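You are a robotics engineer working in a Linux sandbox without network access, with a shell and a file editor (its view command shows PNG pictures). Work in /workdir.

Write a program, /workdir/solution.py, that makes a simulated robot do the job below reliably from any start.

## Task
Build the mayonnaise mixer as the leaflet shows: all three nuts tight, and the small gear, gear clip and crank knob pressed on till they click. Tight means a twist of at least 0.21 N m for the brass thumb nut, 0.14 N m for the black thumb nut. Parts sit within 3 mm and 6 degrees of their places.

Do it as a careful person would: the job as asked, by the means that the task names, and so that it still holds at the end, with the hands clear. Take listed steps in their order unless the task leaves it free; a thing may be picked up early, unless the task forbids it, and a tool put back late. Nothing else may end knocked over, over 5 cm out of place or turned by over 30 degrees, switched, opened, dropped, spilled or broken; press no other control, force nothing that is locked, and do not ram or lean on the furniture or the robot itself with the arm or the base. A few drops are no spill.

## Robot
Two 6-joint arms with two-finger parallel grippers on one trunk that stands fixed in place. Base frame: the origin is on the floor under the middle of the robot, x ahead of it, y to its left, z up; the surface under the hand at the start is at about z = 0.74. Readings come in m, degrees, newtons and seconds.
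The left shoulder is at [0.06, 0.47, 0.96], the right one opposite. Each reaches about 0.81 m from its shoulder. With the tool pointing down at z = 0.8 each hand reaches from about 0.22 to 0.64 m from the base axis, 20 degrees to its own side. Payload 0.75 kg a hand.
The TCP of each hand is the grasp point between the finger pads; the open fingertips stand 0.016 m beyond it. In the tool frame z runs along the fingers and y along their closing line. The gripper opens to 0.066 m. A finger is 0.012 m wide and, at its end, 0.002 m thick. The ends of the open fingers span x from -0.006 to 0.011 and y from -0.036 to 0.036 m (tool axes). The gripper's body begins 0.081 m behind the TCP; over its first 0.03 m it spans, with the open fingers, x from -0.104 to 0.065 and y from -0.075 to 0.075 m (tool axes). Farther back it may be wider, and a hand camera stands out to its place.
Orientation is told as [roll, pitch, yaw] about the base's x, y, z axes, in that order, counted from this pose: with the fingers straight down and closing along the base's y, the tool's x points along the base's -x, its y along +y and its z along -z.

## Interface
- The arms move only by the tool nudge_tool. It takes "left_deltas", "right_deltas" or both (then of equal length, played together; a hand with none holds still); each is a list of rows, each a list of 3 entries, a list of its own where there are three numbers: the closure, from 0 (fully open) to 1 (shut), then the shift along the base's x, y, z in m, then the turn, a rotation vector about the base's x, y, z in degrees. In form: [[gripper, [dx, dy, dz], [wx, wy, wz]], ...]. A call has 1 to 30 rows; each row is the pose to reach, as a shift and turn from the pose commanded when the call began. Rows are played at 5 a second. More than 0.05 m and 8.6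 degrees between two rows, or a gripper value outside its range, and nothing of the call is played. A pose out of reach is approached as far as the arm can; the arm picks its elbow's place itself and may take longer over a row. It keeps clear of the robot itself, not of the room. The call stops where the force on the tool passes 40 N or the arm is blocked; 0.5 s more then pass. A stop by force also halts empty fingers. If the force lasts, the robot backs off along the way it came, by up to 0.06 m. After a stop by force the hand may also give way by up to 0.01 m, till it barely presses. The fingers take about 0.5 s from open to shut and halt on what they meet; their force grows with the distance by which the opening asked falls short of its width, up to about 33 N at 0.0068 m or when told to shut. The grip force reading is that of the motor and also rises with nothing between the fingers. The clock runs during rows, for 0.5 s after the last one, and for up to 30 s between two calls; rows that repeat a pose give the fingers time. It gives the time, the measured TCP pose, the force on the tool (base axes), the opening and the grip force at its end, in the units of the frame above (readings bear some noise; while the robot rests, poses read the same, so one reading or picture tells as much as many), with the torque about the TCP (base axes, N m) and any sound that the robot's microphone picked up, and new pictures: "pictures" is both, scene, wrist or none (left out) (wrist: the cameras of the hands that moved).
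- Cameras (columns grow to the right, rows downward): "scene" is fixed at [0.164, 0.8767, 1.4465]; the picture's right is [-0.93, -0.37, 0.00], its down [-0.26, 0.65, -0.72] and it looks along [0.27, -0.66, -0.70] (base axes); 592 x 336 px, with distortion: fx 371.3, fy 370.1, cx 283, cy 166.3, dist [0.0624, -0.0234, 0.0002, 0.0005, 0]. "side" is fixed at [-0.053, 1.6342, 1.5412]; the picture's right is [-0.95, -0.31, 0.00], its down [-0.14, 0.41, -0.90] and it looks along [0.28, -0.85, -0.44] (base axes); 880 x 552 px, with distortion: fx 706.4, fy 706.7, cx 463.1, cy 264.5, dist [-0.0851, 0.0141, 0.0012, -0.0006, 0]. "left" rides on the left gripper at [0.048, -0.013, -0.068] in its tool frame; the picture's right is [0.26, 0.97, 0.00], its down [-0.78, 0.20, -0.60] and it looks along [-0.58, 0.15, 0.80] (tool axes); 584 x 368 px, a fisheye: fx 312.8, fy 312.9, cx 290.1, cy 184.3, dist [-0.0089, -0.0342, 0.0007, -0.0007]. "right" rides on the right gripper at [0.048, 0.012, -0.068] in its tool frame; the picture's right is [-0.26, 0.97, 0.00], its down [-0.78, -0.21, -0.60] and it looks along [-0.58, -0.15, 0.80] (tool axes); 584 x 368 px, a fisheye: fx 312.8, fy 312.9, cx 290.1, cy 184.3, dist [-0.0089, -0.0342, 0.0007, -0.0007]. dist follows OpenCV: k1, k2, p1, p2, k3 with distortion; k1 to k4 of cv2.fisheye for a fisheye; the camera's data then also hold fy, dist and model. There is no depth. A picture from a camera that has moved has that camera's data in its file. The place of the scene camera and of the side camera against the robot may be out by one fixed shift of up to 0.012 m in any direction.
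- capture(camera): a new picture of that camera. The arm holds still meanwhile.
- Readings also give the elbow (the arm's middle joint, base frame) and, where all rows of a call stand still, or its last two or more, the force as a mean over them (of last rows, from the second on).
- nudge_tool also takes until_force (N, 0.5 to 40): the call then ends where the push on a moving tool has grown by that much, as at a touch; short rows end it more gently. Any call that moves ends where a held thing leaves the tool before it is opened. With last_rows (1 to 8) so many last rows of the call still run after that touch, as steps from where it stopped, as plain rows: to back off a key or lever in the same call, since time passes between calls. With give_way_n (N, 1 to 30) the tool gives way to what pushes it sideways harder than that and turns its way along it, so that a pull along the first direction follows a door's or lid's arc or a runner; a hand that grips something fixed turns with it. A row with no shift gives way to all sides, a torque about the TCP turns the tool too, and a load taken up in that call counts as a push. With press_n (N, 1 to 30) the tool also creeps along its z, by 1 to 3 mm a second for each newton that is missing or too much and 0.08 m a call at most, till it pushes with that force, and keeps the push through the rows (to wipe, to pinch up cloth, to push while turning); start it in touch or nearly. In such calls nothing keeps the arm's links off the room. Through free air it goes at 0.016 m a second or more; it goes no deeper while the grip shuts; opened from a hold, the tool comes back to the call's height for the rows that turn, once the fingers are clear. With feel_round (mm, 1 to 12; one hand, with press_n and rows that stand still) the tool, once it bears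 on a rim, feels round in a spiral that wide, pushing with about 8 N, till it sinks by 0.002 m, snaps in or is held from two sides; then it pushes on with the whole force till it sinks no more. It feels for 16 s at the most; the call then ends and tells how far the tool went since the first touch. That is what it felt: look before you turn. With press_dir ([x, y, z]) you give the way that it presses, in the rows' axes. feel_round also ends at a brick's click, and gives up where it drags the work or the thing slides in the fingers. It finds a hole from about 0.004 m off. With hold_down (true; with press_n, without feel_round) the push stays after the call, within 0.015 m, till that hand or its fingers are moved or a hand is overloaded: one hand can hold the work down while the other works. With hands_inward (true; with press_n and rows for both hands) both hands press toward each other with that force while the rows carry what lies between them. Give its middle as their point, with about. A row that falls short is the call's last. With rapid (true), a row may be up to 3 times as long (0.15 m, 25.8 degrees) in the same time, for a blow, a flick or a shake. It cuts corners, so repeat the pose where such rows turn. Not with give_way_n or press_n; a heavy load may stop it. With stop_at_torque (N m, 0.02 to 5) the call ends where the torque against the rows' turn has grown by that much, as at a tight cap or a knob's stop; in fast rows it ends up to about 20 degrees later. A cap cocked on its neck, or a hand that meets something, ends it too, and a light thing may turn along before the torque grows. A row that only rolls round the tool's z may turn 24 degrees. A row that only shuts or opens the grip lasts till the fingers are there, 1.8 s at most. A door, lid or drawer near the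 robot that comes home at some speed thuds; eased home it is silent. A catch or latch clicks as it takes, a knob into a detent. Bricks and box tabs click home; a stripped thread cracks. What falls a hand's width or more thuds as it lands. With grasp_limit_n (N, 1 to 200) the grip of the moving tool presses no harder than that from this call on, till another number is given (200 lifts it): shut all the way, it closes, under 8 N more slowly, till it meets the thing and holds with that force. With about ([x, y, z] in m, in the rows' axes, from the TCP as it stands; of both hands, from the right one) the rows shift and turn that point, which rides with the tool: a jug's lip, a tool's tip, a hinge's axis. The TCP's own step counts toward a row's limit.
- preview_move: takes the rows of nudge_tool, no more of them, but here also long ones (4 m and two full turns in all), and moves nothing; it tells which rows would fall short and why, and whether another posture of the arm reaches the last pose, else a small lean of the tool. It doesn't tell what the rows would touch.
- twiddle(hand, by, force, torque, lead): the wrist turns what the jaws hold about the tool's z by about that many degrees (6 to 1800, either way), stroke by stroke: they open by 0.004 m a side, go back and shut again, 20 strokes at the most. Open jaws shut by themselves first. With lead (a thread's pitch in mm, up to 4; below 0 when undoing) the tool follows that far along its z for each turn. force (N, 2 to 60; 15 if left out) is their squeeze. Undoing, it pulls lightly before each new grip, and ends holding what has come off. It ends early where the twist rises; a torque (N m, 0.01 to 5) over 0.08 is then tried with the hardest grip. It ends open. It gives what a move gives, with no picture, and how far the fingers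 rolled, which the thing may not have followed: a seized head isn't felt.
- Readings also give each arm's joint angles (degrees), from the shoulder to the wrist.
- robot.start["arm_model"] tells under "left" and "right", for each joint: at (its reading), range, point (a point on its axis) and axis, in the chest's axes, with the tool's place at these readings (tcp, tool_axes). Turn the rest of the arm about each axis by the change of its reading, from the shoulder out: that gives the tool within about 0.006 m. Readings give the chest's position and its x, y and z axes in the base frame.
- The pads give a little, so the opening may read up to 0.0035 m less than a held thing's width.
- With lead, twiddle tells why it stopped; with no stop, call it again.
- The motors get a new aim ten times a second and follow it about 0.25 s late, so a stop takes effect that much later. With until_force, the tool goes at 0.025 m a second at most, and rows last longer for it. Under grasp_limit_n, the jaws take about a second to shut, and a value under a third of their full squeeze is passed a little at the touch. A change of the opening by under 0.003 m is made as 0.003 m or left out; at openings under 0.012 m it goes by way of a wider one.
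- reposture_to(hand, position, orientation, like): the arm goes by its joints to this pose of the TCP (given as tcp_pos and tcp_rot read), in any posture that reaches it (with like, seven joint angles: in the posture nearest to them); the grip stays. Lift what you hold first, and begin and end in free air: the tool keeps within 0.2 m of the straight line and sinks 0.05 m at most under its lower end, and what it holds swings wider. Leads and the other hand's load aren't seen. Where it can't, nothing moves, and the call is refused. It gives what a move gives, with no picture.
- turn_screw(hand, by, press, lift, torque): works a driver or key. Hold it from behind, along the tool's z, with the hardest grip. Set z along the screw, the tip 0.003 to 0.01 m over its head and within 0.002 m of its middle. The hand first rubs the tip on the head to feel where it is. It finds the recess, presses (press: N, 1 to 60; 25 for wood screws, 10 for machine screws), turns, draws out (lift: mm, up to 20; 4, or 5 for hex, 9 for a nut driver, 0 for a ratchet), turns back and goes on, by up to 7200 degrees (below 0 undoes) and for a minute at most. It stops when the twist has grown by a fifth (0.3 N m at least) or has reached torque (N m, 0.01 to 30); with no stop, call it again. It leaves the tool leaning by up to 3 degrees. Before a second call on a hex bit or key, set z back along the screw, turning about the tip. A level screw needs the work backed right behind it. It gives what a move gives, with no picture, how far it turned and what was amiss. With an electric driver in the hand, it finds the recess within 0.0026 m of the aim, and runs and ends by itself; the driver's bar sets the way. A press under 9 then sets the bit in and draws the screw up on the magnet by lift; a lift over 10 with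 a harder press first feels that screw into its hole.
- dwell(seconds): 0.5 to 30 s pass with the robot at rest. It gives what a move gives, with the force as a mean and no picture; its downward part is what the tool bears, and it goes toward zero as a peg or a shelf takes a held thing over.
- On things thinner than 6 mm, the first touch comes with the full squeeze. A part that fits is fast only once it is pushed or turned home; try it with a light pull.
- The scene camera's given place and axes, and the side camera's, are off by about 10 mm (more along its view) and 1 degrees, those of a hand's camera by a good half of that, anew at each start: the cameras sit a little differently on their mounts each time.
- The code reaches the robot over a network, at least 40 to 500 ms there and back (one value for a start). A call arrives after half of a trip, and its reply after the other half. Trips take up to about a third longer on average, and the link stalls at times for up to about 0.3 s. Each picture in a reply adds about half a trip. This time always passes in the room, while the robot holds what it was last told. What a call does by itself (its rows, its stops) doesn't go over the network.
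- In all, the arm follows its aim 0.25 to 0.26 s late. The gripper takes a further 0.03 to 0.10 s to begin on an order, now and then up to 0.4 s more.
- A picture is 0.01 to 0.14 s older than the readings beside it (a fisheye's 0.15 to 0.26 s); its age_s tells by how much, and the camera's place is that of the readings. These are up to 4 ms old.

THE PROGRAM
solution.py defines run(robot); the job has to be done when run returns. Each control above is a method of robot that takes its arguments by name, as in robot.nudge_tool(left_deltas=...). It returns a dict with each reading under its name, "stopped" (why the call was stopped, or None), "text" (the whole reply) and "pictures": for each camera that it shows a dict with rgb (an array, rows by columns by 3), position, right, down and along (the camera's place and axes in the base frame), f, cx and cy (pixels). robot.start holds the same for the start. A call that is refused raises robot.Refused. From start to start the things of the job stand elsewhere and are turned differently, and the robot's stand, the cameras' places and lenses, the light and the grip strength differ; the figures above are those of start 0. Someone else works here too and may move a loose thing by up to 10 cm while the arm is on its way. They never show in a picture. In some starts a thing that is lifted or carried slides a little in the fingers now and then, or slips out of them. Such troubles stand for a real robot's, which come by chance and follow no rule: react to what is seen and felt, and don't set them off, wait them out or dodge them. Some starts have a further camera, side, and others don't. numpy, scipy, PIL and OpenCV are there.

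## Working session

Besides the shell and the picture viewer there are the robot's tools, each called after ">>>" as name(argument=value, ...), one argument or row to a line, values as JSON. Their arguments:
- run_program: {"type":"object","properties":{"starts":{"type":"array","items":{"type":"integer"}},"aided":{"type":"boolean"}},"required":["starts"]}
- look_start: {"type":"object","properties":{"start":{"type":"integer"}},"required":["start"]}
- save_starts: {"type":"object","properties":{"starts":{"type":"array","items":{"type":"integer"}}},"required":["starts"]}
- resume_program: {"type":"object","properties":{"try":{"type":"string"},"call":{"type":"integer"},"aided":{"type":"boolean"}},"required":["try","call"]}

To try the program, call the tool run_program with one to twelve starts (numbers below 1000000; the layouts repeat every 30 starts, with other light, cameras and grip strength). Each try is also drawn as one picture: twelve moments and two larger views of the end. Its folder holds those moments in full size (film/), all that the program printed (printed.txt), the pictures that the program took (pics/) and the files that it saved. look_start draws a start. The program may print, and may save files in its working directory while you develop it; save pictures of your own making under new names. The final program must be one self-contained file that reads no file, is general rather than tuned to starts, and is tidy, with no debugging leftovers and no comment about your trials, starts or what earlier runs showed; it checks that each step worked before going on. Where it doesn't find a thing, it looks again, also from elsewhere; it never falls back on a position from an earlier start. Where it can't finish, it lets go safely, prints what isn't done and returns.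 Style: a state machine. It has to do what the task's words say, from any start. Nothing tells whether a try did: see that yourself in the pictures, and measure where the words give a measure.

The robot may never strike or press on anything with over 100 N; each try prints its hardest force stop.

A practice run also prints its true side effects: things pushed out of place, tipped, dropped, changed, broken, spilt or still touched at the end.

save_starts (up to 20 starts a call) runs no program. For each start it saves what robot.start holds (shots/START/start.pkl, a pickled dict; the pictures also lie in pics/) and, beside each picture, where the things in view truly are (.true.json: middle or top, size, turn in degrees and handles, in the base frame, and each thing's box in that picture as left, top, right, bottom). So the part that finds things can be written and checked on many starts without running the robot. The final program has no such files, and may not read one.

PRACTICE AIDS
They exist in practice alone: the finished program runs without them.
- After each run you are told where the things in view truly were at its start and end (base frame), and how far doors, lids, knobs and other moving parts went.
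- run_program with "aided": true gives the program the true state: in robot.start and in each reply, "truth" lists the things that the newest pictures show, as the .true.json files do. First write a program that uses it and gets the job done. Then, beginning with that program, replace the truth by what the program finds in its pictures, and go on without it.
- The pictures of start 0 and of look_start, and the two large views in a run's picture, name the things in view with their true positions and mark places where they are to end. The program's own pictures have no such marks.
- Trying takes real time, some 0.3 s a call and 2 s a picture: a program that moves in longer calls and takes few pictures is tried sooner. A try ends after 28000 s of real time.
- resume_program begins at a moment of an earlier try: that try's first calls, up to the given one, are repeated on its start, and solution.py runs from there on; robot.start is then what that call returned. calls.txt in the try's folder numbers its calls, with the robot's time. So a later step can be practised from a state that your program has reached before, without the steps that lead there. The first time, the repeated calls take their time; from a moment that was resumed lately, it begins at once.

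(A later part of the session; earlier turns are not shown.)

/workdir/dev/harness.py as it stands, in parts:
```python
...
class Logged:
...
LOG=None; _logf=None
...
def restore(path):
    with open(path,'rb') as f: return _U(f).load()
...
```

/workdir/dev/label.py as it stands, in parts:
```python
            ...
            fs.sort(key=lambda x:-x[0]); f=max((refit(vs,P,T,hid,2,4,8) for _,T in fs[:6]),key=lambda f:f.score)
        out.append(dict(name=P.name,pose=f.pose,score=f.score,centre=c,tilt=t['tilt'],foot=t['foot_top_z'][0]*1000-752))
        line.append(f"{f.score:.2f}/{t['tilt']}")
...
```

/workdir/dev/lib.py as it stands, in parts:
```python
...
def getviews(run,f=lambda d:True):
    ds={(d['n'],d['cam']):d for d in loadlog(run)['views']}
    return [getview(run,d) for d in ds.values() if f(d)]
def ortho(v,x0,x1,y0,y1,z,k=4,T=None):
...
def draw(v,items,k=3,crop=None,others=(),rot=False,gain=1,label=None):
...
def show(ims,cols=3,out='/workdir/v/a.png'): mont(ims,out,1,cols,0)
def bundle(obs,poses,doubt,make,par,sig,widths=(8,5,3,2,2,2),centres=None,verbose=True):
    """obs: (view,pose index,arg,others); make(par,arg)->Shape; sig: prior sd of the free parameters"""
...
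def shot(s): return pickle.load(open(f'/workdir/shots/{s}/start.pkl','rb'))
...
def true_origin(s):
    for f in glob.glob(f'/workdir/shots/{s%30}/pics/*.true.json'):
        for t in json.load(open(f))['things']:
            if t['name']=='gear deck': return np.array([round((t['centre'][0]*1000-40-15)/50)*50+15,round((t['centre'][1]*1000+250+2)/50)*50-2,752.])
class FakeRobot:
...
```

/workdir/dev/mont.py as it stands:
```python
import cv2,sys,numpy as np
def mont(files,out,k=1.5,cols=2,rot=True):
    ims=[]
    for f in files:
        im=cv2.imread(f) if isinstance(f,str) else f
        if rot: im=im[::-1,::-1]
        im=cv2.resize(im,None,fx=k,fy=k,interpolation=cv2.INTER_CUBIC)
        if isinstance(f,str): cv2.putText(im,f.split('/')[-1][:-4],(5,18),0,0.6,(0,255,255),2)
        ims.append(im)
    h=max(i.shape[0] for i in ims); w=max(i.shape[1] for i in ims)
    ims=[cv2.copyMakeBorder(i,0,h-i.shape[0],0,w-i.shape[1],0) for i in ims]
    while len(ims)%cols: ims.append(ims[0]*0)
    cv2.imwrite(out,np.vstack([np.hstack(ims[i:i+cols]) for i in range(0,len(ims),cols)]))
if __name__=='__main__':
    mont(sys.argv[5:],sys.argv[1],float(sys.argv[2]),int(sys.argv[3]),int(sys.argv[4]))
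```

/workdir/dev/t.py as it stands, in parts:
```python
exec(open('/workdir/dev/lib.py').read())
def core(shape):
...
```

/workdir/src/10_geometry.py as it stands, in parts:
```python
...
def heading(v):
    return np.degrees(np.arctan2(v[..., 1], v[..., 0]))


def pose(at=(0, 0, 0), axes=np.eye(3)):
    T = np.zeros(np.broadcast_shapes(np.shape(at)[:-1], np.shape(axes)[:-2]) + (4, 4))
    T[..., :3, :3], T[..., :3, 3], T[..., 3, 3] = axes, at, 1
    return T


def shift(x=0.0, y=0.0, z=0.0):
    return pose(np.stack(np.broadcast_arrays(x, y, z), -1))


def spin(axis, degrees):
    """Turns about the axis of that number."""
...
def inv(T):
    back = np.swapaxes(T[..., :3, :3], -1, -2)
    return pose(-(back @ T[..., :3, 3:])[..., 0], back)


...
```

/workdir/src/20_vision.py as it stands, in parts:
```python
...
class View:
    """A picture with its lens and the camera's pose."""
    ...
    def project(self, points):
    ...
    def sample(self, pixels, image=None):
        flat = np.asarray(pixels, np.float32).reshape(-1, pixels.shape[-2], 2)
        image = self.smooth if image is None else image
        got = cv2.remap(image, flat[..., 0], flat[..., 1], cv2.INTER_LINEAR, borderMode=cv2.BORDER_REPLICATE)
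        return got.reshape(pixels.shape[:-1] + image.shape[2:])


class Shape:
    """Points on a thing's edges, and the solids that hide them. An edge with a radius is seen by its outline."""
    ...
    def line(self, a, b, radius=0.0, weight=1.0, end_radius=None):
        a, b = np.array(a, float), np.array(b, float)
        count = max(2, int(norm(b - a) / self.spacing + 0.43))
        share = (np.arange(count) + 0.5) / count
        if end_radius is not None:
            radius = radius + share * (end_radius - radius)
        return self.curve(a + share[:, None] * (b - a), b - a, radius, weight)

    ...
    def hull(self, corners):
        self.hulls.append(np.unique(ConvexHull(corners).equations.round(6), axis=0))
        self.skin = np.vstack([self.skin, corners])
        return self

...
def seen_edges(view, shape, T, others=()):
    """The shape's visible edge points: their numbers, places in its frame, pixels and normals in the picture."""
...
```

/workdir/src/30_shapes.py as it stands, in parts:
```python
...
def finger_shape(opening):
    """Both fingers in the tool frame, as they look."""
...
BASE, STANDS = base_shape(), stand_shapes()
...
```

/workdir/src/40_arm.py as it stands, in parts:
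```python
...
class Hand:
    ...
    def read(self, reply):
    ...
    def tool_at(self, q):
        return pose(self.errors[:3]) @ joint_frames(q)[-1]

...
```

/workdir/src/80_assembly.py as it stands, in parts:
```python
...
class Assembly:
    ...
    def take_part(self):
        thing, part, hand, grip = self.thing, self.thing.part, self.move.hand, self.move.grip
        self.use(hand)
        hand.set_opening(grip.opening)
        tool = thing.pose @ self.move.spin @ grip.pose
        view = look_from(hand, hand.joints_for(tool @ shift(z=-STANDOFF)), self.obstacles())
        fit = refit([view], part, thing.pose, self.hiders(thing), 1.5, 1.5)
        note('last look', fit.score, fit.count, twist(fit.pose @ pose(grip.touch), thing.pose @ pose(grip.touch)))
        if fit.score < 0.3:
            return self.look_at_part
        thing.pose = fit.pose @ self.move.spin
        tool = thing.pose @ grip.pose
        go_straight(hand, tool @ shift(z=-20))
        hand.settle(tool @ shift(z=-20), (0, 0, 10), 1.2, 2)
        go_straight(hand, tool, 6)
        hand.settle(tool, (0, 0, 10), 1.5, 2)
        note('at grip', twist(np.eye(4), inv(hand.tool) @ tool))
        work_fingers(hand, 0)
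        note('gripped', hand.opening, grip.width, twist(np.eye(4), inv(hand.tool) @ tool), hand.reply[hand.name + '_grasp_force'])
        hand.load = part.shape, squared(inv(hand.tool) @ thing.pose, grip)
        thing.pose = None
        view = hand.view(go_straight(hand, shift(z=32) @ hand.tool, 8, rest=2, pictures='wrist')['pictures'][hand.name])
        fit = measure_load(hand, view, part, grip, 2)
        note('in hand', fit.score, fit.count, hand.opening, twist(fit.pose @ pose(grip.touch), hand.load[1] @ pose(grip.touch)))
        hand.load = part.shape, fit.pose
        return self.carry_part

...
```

```bash
cd /workdir && python3 - <<'E'
exec(open('/workdir/dev/lib.py').read())
R={}
for s in range(30):
    O=true_origin(s); tr={}
    for f in glob.glob(f'/workdir/shots/{s}/pics/*.true.json'):
        for t in json.load(open(f))['things']: tr[(t['name'],tuple(t['centre']))]=t
    for t in tr.values():
        if t['tilt']>1 or round(t['foot_top_z'][0]*1000) not in (752,740,751,753,739): R.setdefault(t['name'],[]).append((t['tilt'],round(t['foot_top_z'][0]*1000-752)))
from collections import Counter
for n,v in R.items(): print(n.ljust(18),' '.join(f'{a}/{b}'+(f'x{c}' if c>1 else '') for (a,b),c in sorted(Counter(v).items())))
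ims=[]
for s in range(30):
    st=shot(s); cam='side' if 'side' in st['pictures'] else 'scene'; cam='scene'; v=View(st['pictures'][cam]); O=true_origin(s); v.pose=pose(-O)@v.pose
    xs=np.arange(330,60,-2.);ys=np.arange(420,-420,-2.)
    P=np.stack(np.broadcast_arrays(xs[:,None],ys[None,:],-12.),-1); im=v.sample(v.project(P)).astype(np.uint8)[:,:,::-1].copy()
    for x in (130,155,190): cv2.line(im,(0,(330-x)//2),(420,(330-x)//2),(0,0,255))
    for y in (330,-330): cv2.line(im,((420-y)//2,0),((420-y)//2,135),(0,0,255))
    cv2.putText(im,str(s),(3,14),0,.5,(255,0,255),2); ims.append(im)
show(ims,4)
E
```

```text
gear deck          0/12x30
drip needle        68/-19x3 70/-18 72/-17 79/-11 80/-10 81/-10 82/-9 83/-21x3 83/-20x4 83/-8x13 83/-6x25 99/-14 102/-16 106/-16 111/-14 180/-12
brass thumb nut    22/-15 23/-17 24/-17 52/-18 54/-18 57/-18 58/-18 59/-21x2 67/-20 90/-16
crank knob         0/3x16 84/-7x5 85/-8 85/-7x2 85/-5 85/-4x2 85/-3x2 87/-2
splash collar      8/-15 9/-17x3 9/-16 10/-18 10/-17 11/-18x2 12/-17 13/-18 13/-16 14/-20
oil dripper        90/-18x4
middle gear        7/-4 18/-15 19/-15 23/-15x2 29/-15 33/-18 37/-17
lemon dripper      90/-18 90/-14 90/-6 90/-2
small gear         35/-15 43/-13
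large gear         13/-13
```

View /workdir/v/a.png

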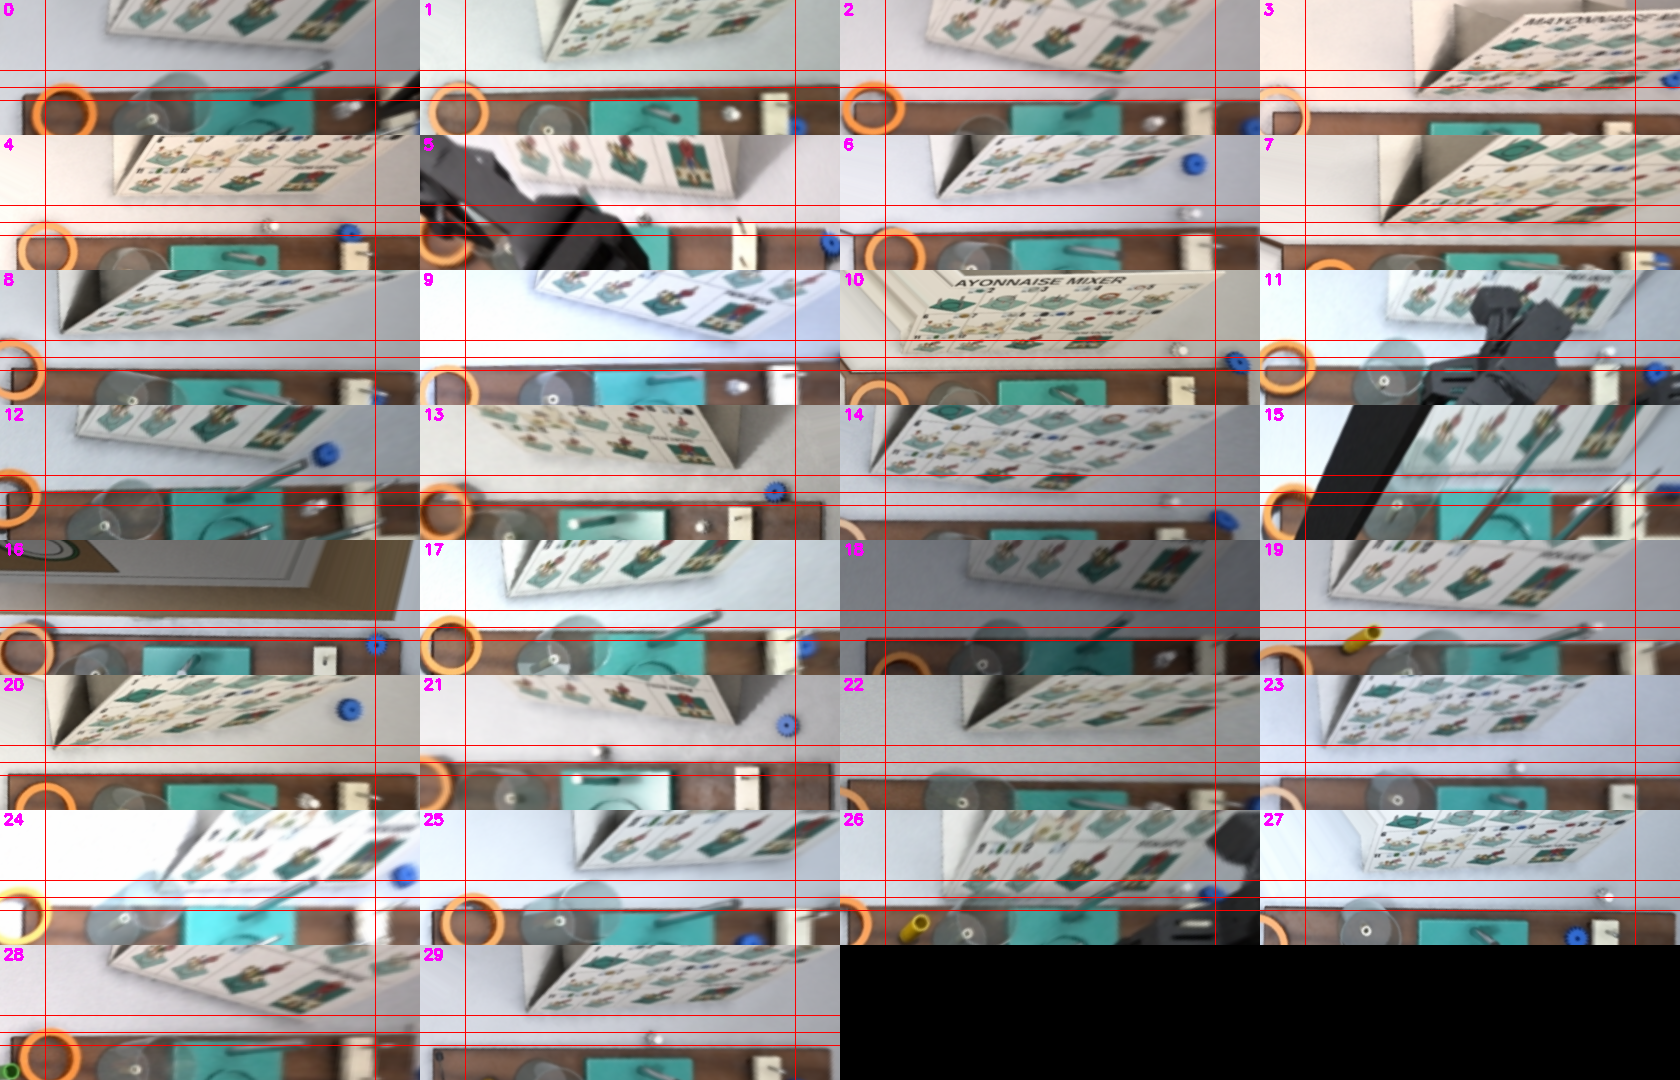

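```bash
cd /workdir && cat > dev/t.py <<'E'
exec(open('/workdir/dev/lib.py').read())
def make(p,arg):
    s=Shape(6); w,h,d=p['w']/2,p['h'],p['d']
    c=[(0,-w,p['z']),(0,w,p['z']),(d,w,h),(d,-w,h)]
    for a,b in zip(c,c[1:]+c[:1]): s.line(a,b)
    s.hull(c+[(2*d,w,0),(2*d,-w,0)]); return s
par=dict(w=425,h=280,d=80,z=1)
run='018_start33'; vs=getviews(run,lambda d:d['tag'] in('survey','cal'))
T=shift(167,-92,-12)@spin(2,2)
s=make(par,0)
vs.sort(key=lambda v:-len(seen_edges(v,s,T)[0]))
show([draw(v,[(s,T)],1.4,label=v.d['tag']) for v in vs[:6]],2)
E
python3 dev/t.py
```

```text
(no output)
```

View /workdir/v/a.png

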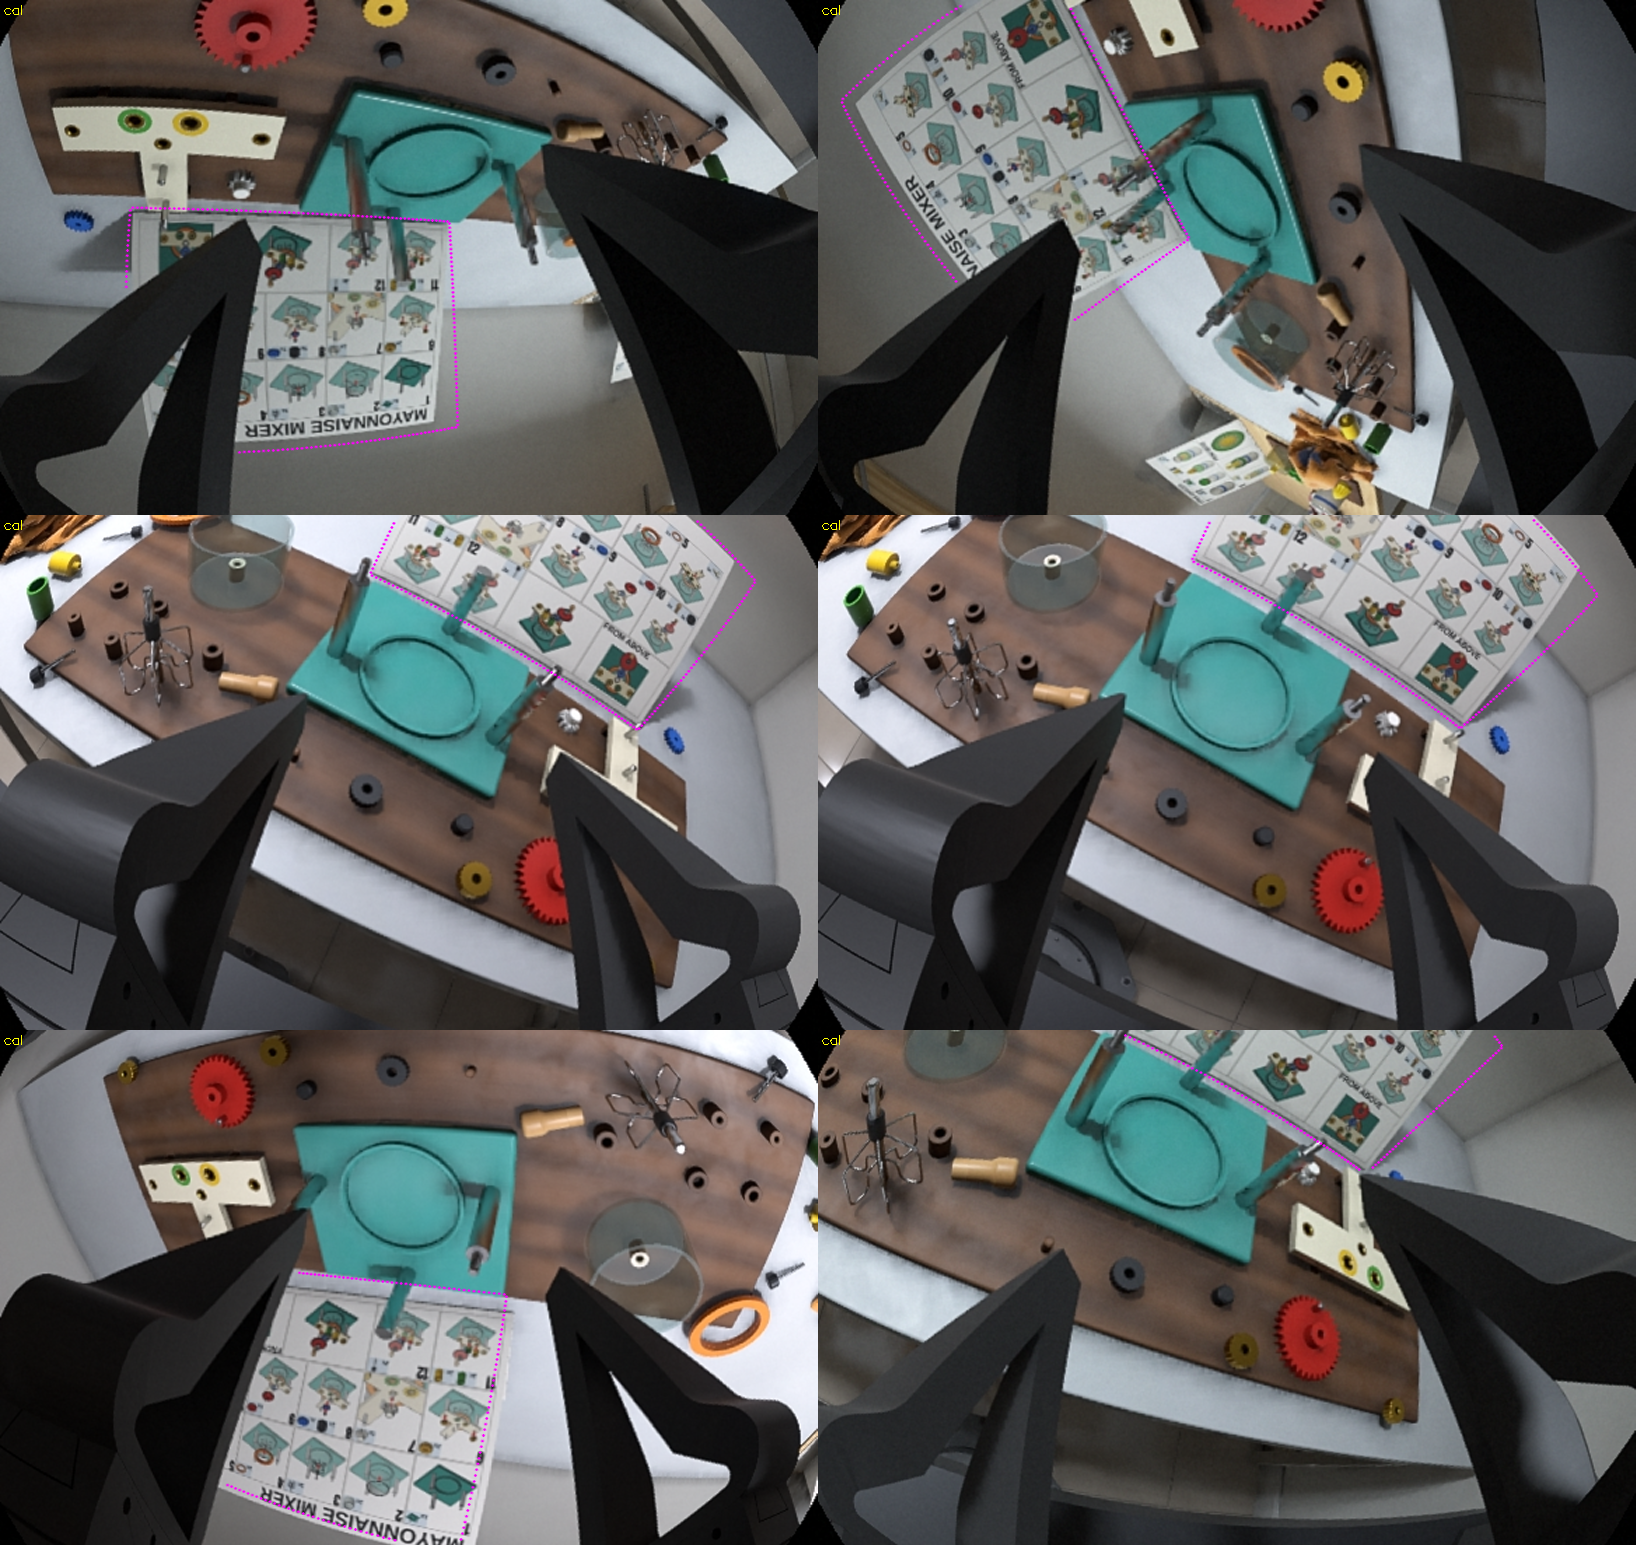

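```bash
cd /workdir && cat > dev/t.py <<'E'
exec(open('/workdir/dev/lib.py').read())
def make(p,arg):
    s=Shape(6); w,h,d=p['w']/2,p['h'],p['d']
    c=[(0,-w,p['z']),(0,w,p['z']),(d,w,h),(d,-w,h)]
    for a,b in zip(c,c[1:]+c[:1]): s.line(a,b)
    s.hull(c+[(2*d,w,0),(2*d,-w,0)]); return s
par=dict(w=425,h=275,d=110,z=1)
run='018_start33'; LOG=Logged(FakeRobot(3)); job,_=restore(f'runs/{run}/ck/'+max(os.listdir(f'runs/{run}/ck'),key=lambda f:int(f[:-4])))
vs=getviews(run,lambda d:d['tag'] in('survey','cal'))
for v in vs:
    h=[h for h in job.hands if h.name==v.d['cam']][0]; v.pose=h.tool_at(v.d['reading']+h.errors[3:9])@h.mount; v.blockers=[(finger_shape(v.d['opening']),inv(h.mount))]
T=shift(167,-92,-12)@spin(2,2)
par,(T,),sc=bundle([(v,0,0,[(BASE,np.eye(4))]) for v in vs],[T],[10,10,0.01,0.01,0.01,3],make,par,dict(w=15,h=25,d=25,z=1),widths=(14,10,8,5,3,2,2))
print(T[:3,3],heading(T[:3,0]))
s=make(par,0); vs.sort(key=lambda v:-len(seen_edges(v,s,T)[0]))
lean=np.degrees(np.arctan2(par['d'],par['h'])); print(lean,np.hypot(par['d'],par['h']))
F=T@spin(1,lean-90)
show([ortho(v,-20,320,-230,230,0,1.7,F) for v in vs[:8:2]],2)
E
python3 dev/t.py
```

```text
w=411.51(0.07) h=266.04(0.09) d=151.34(0.20) z=5.80(0.06)
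scores [0.   0.   0.73 0.91]
[168.72 -95.85 -12.  ] 2.1605650137591397
29.633333266339164 306.07152656761207
```

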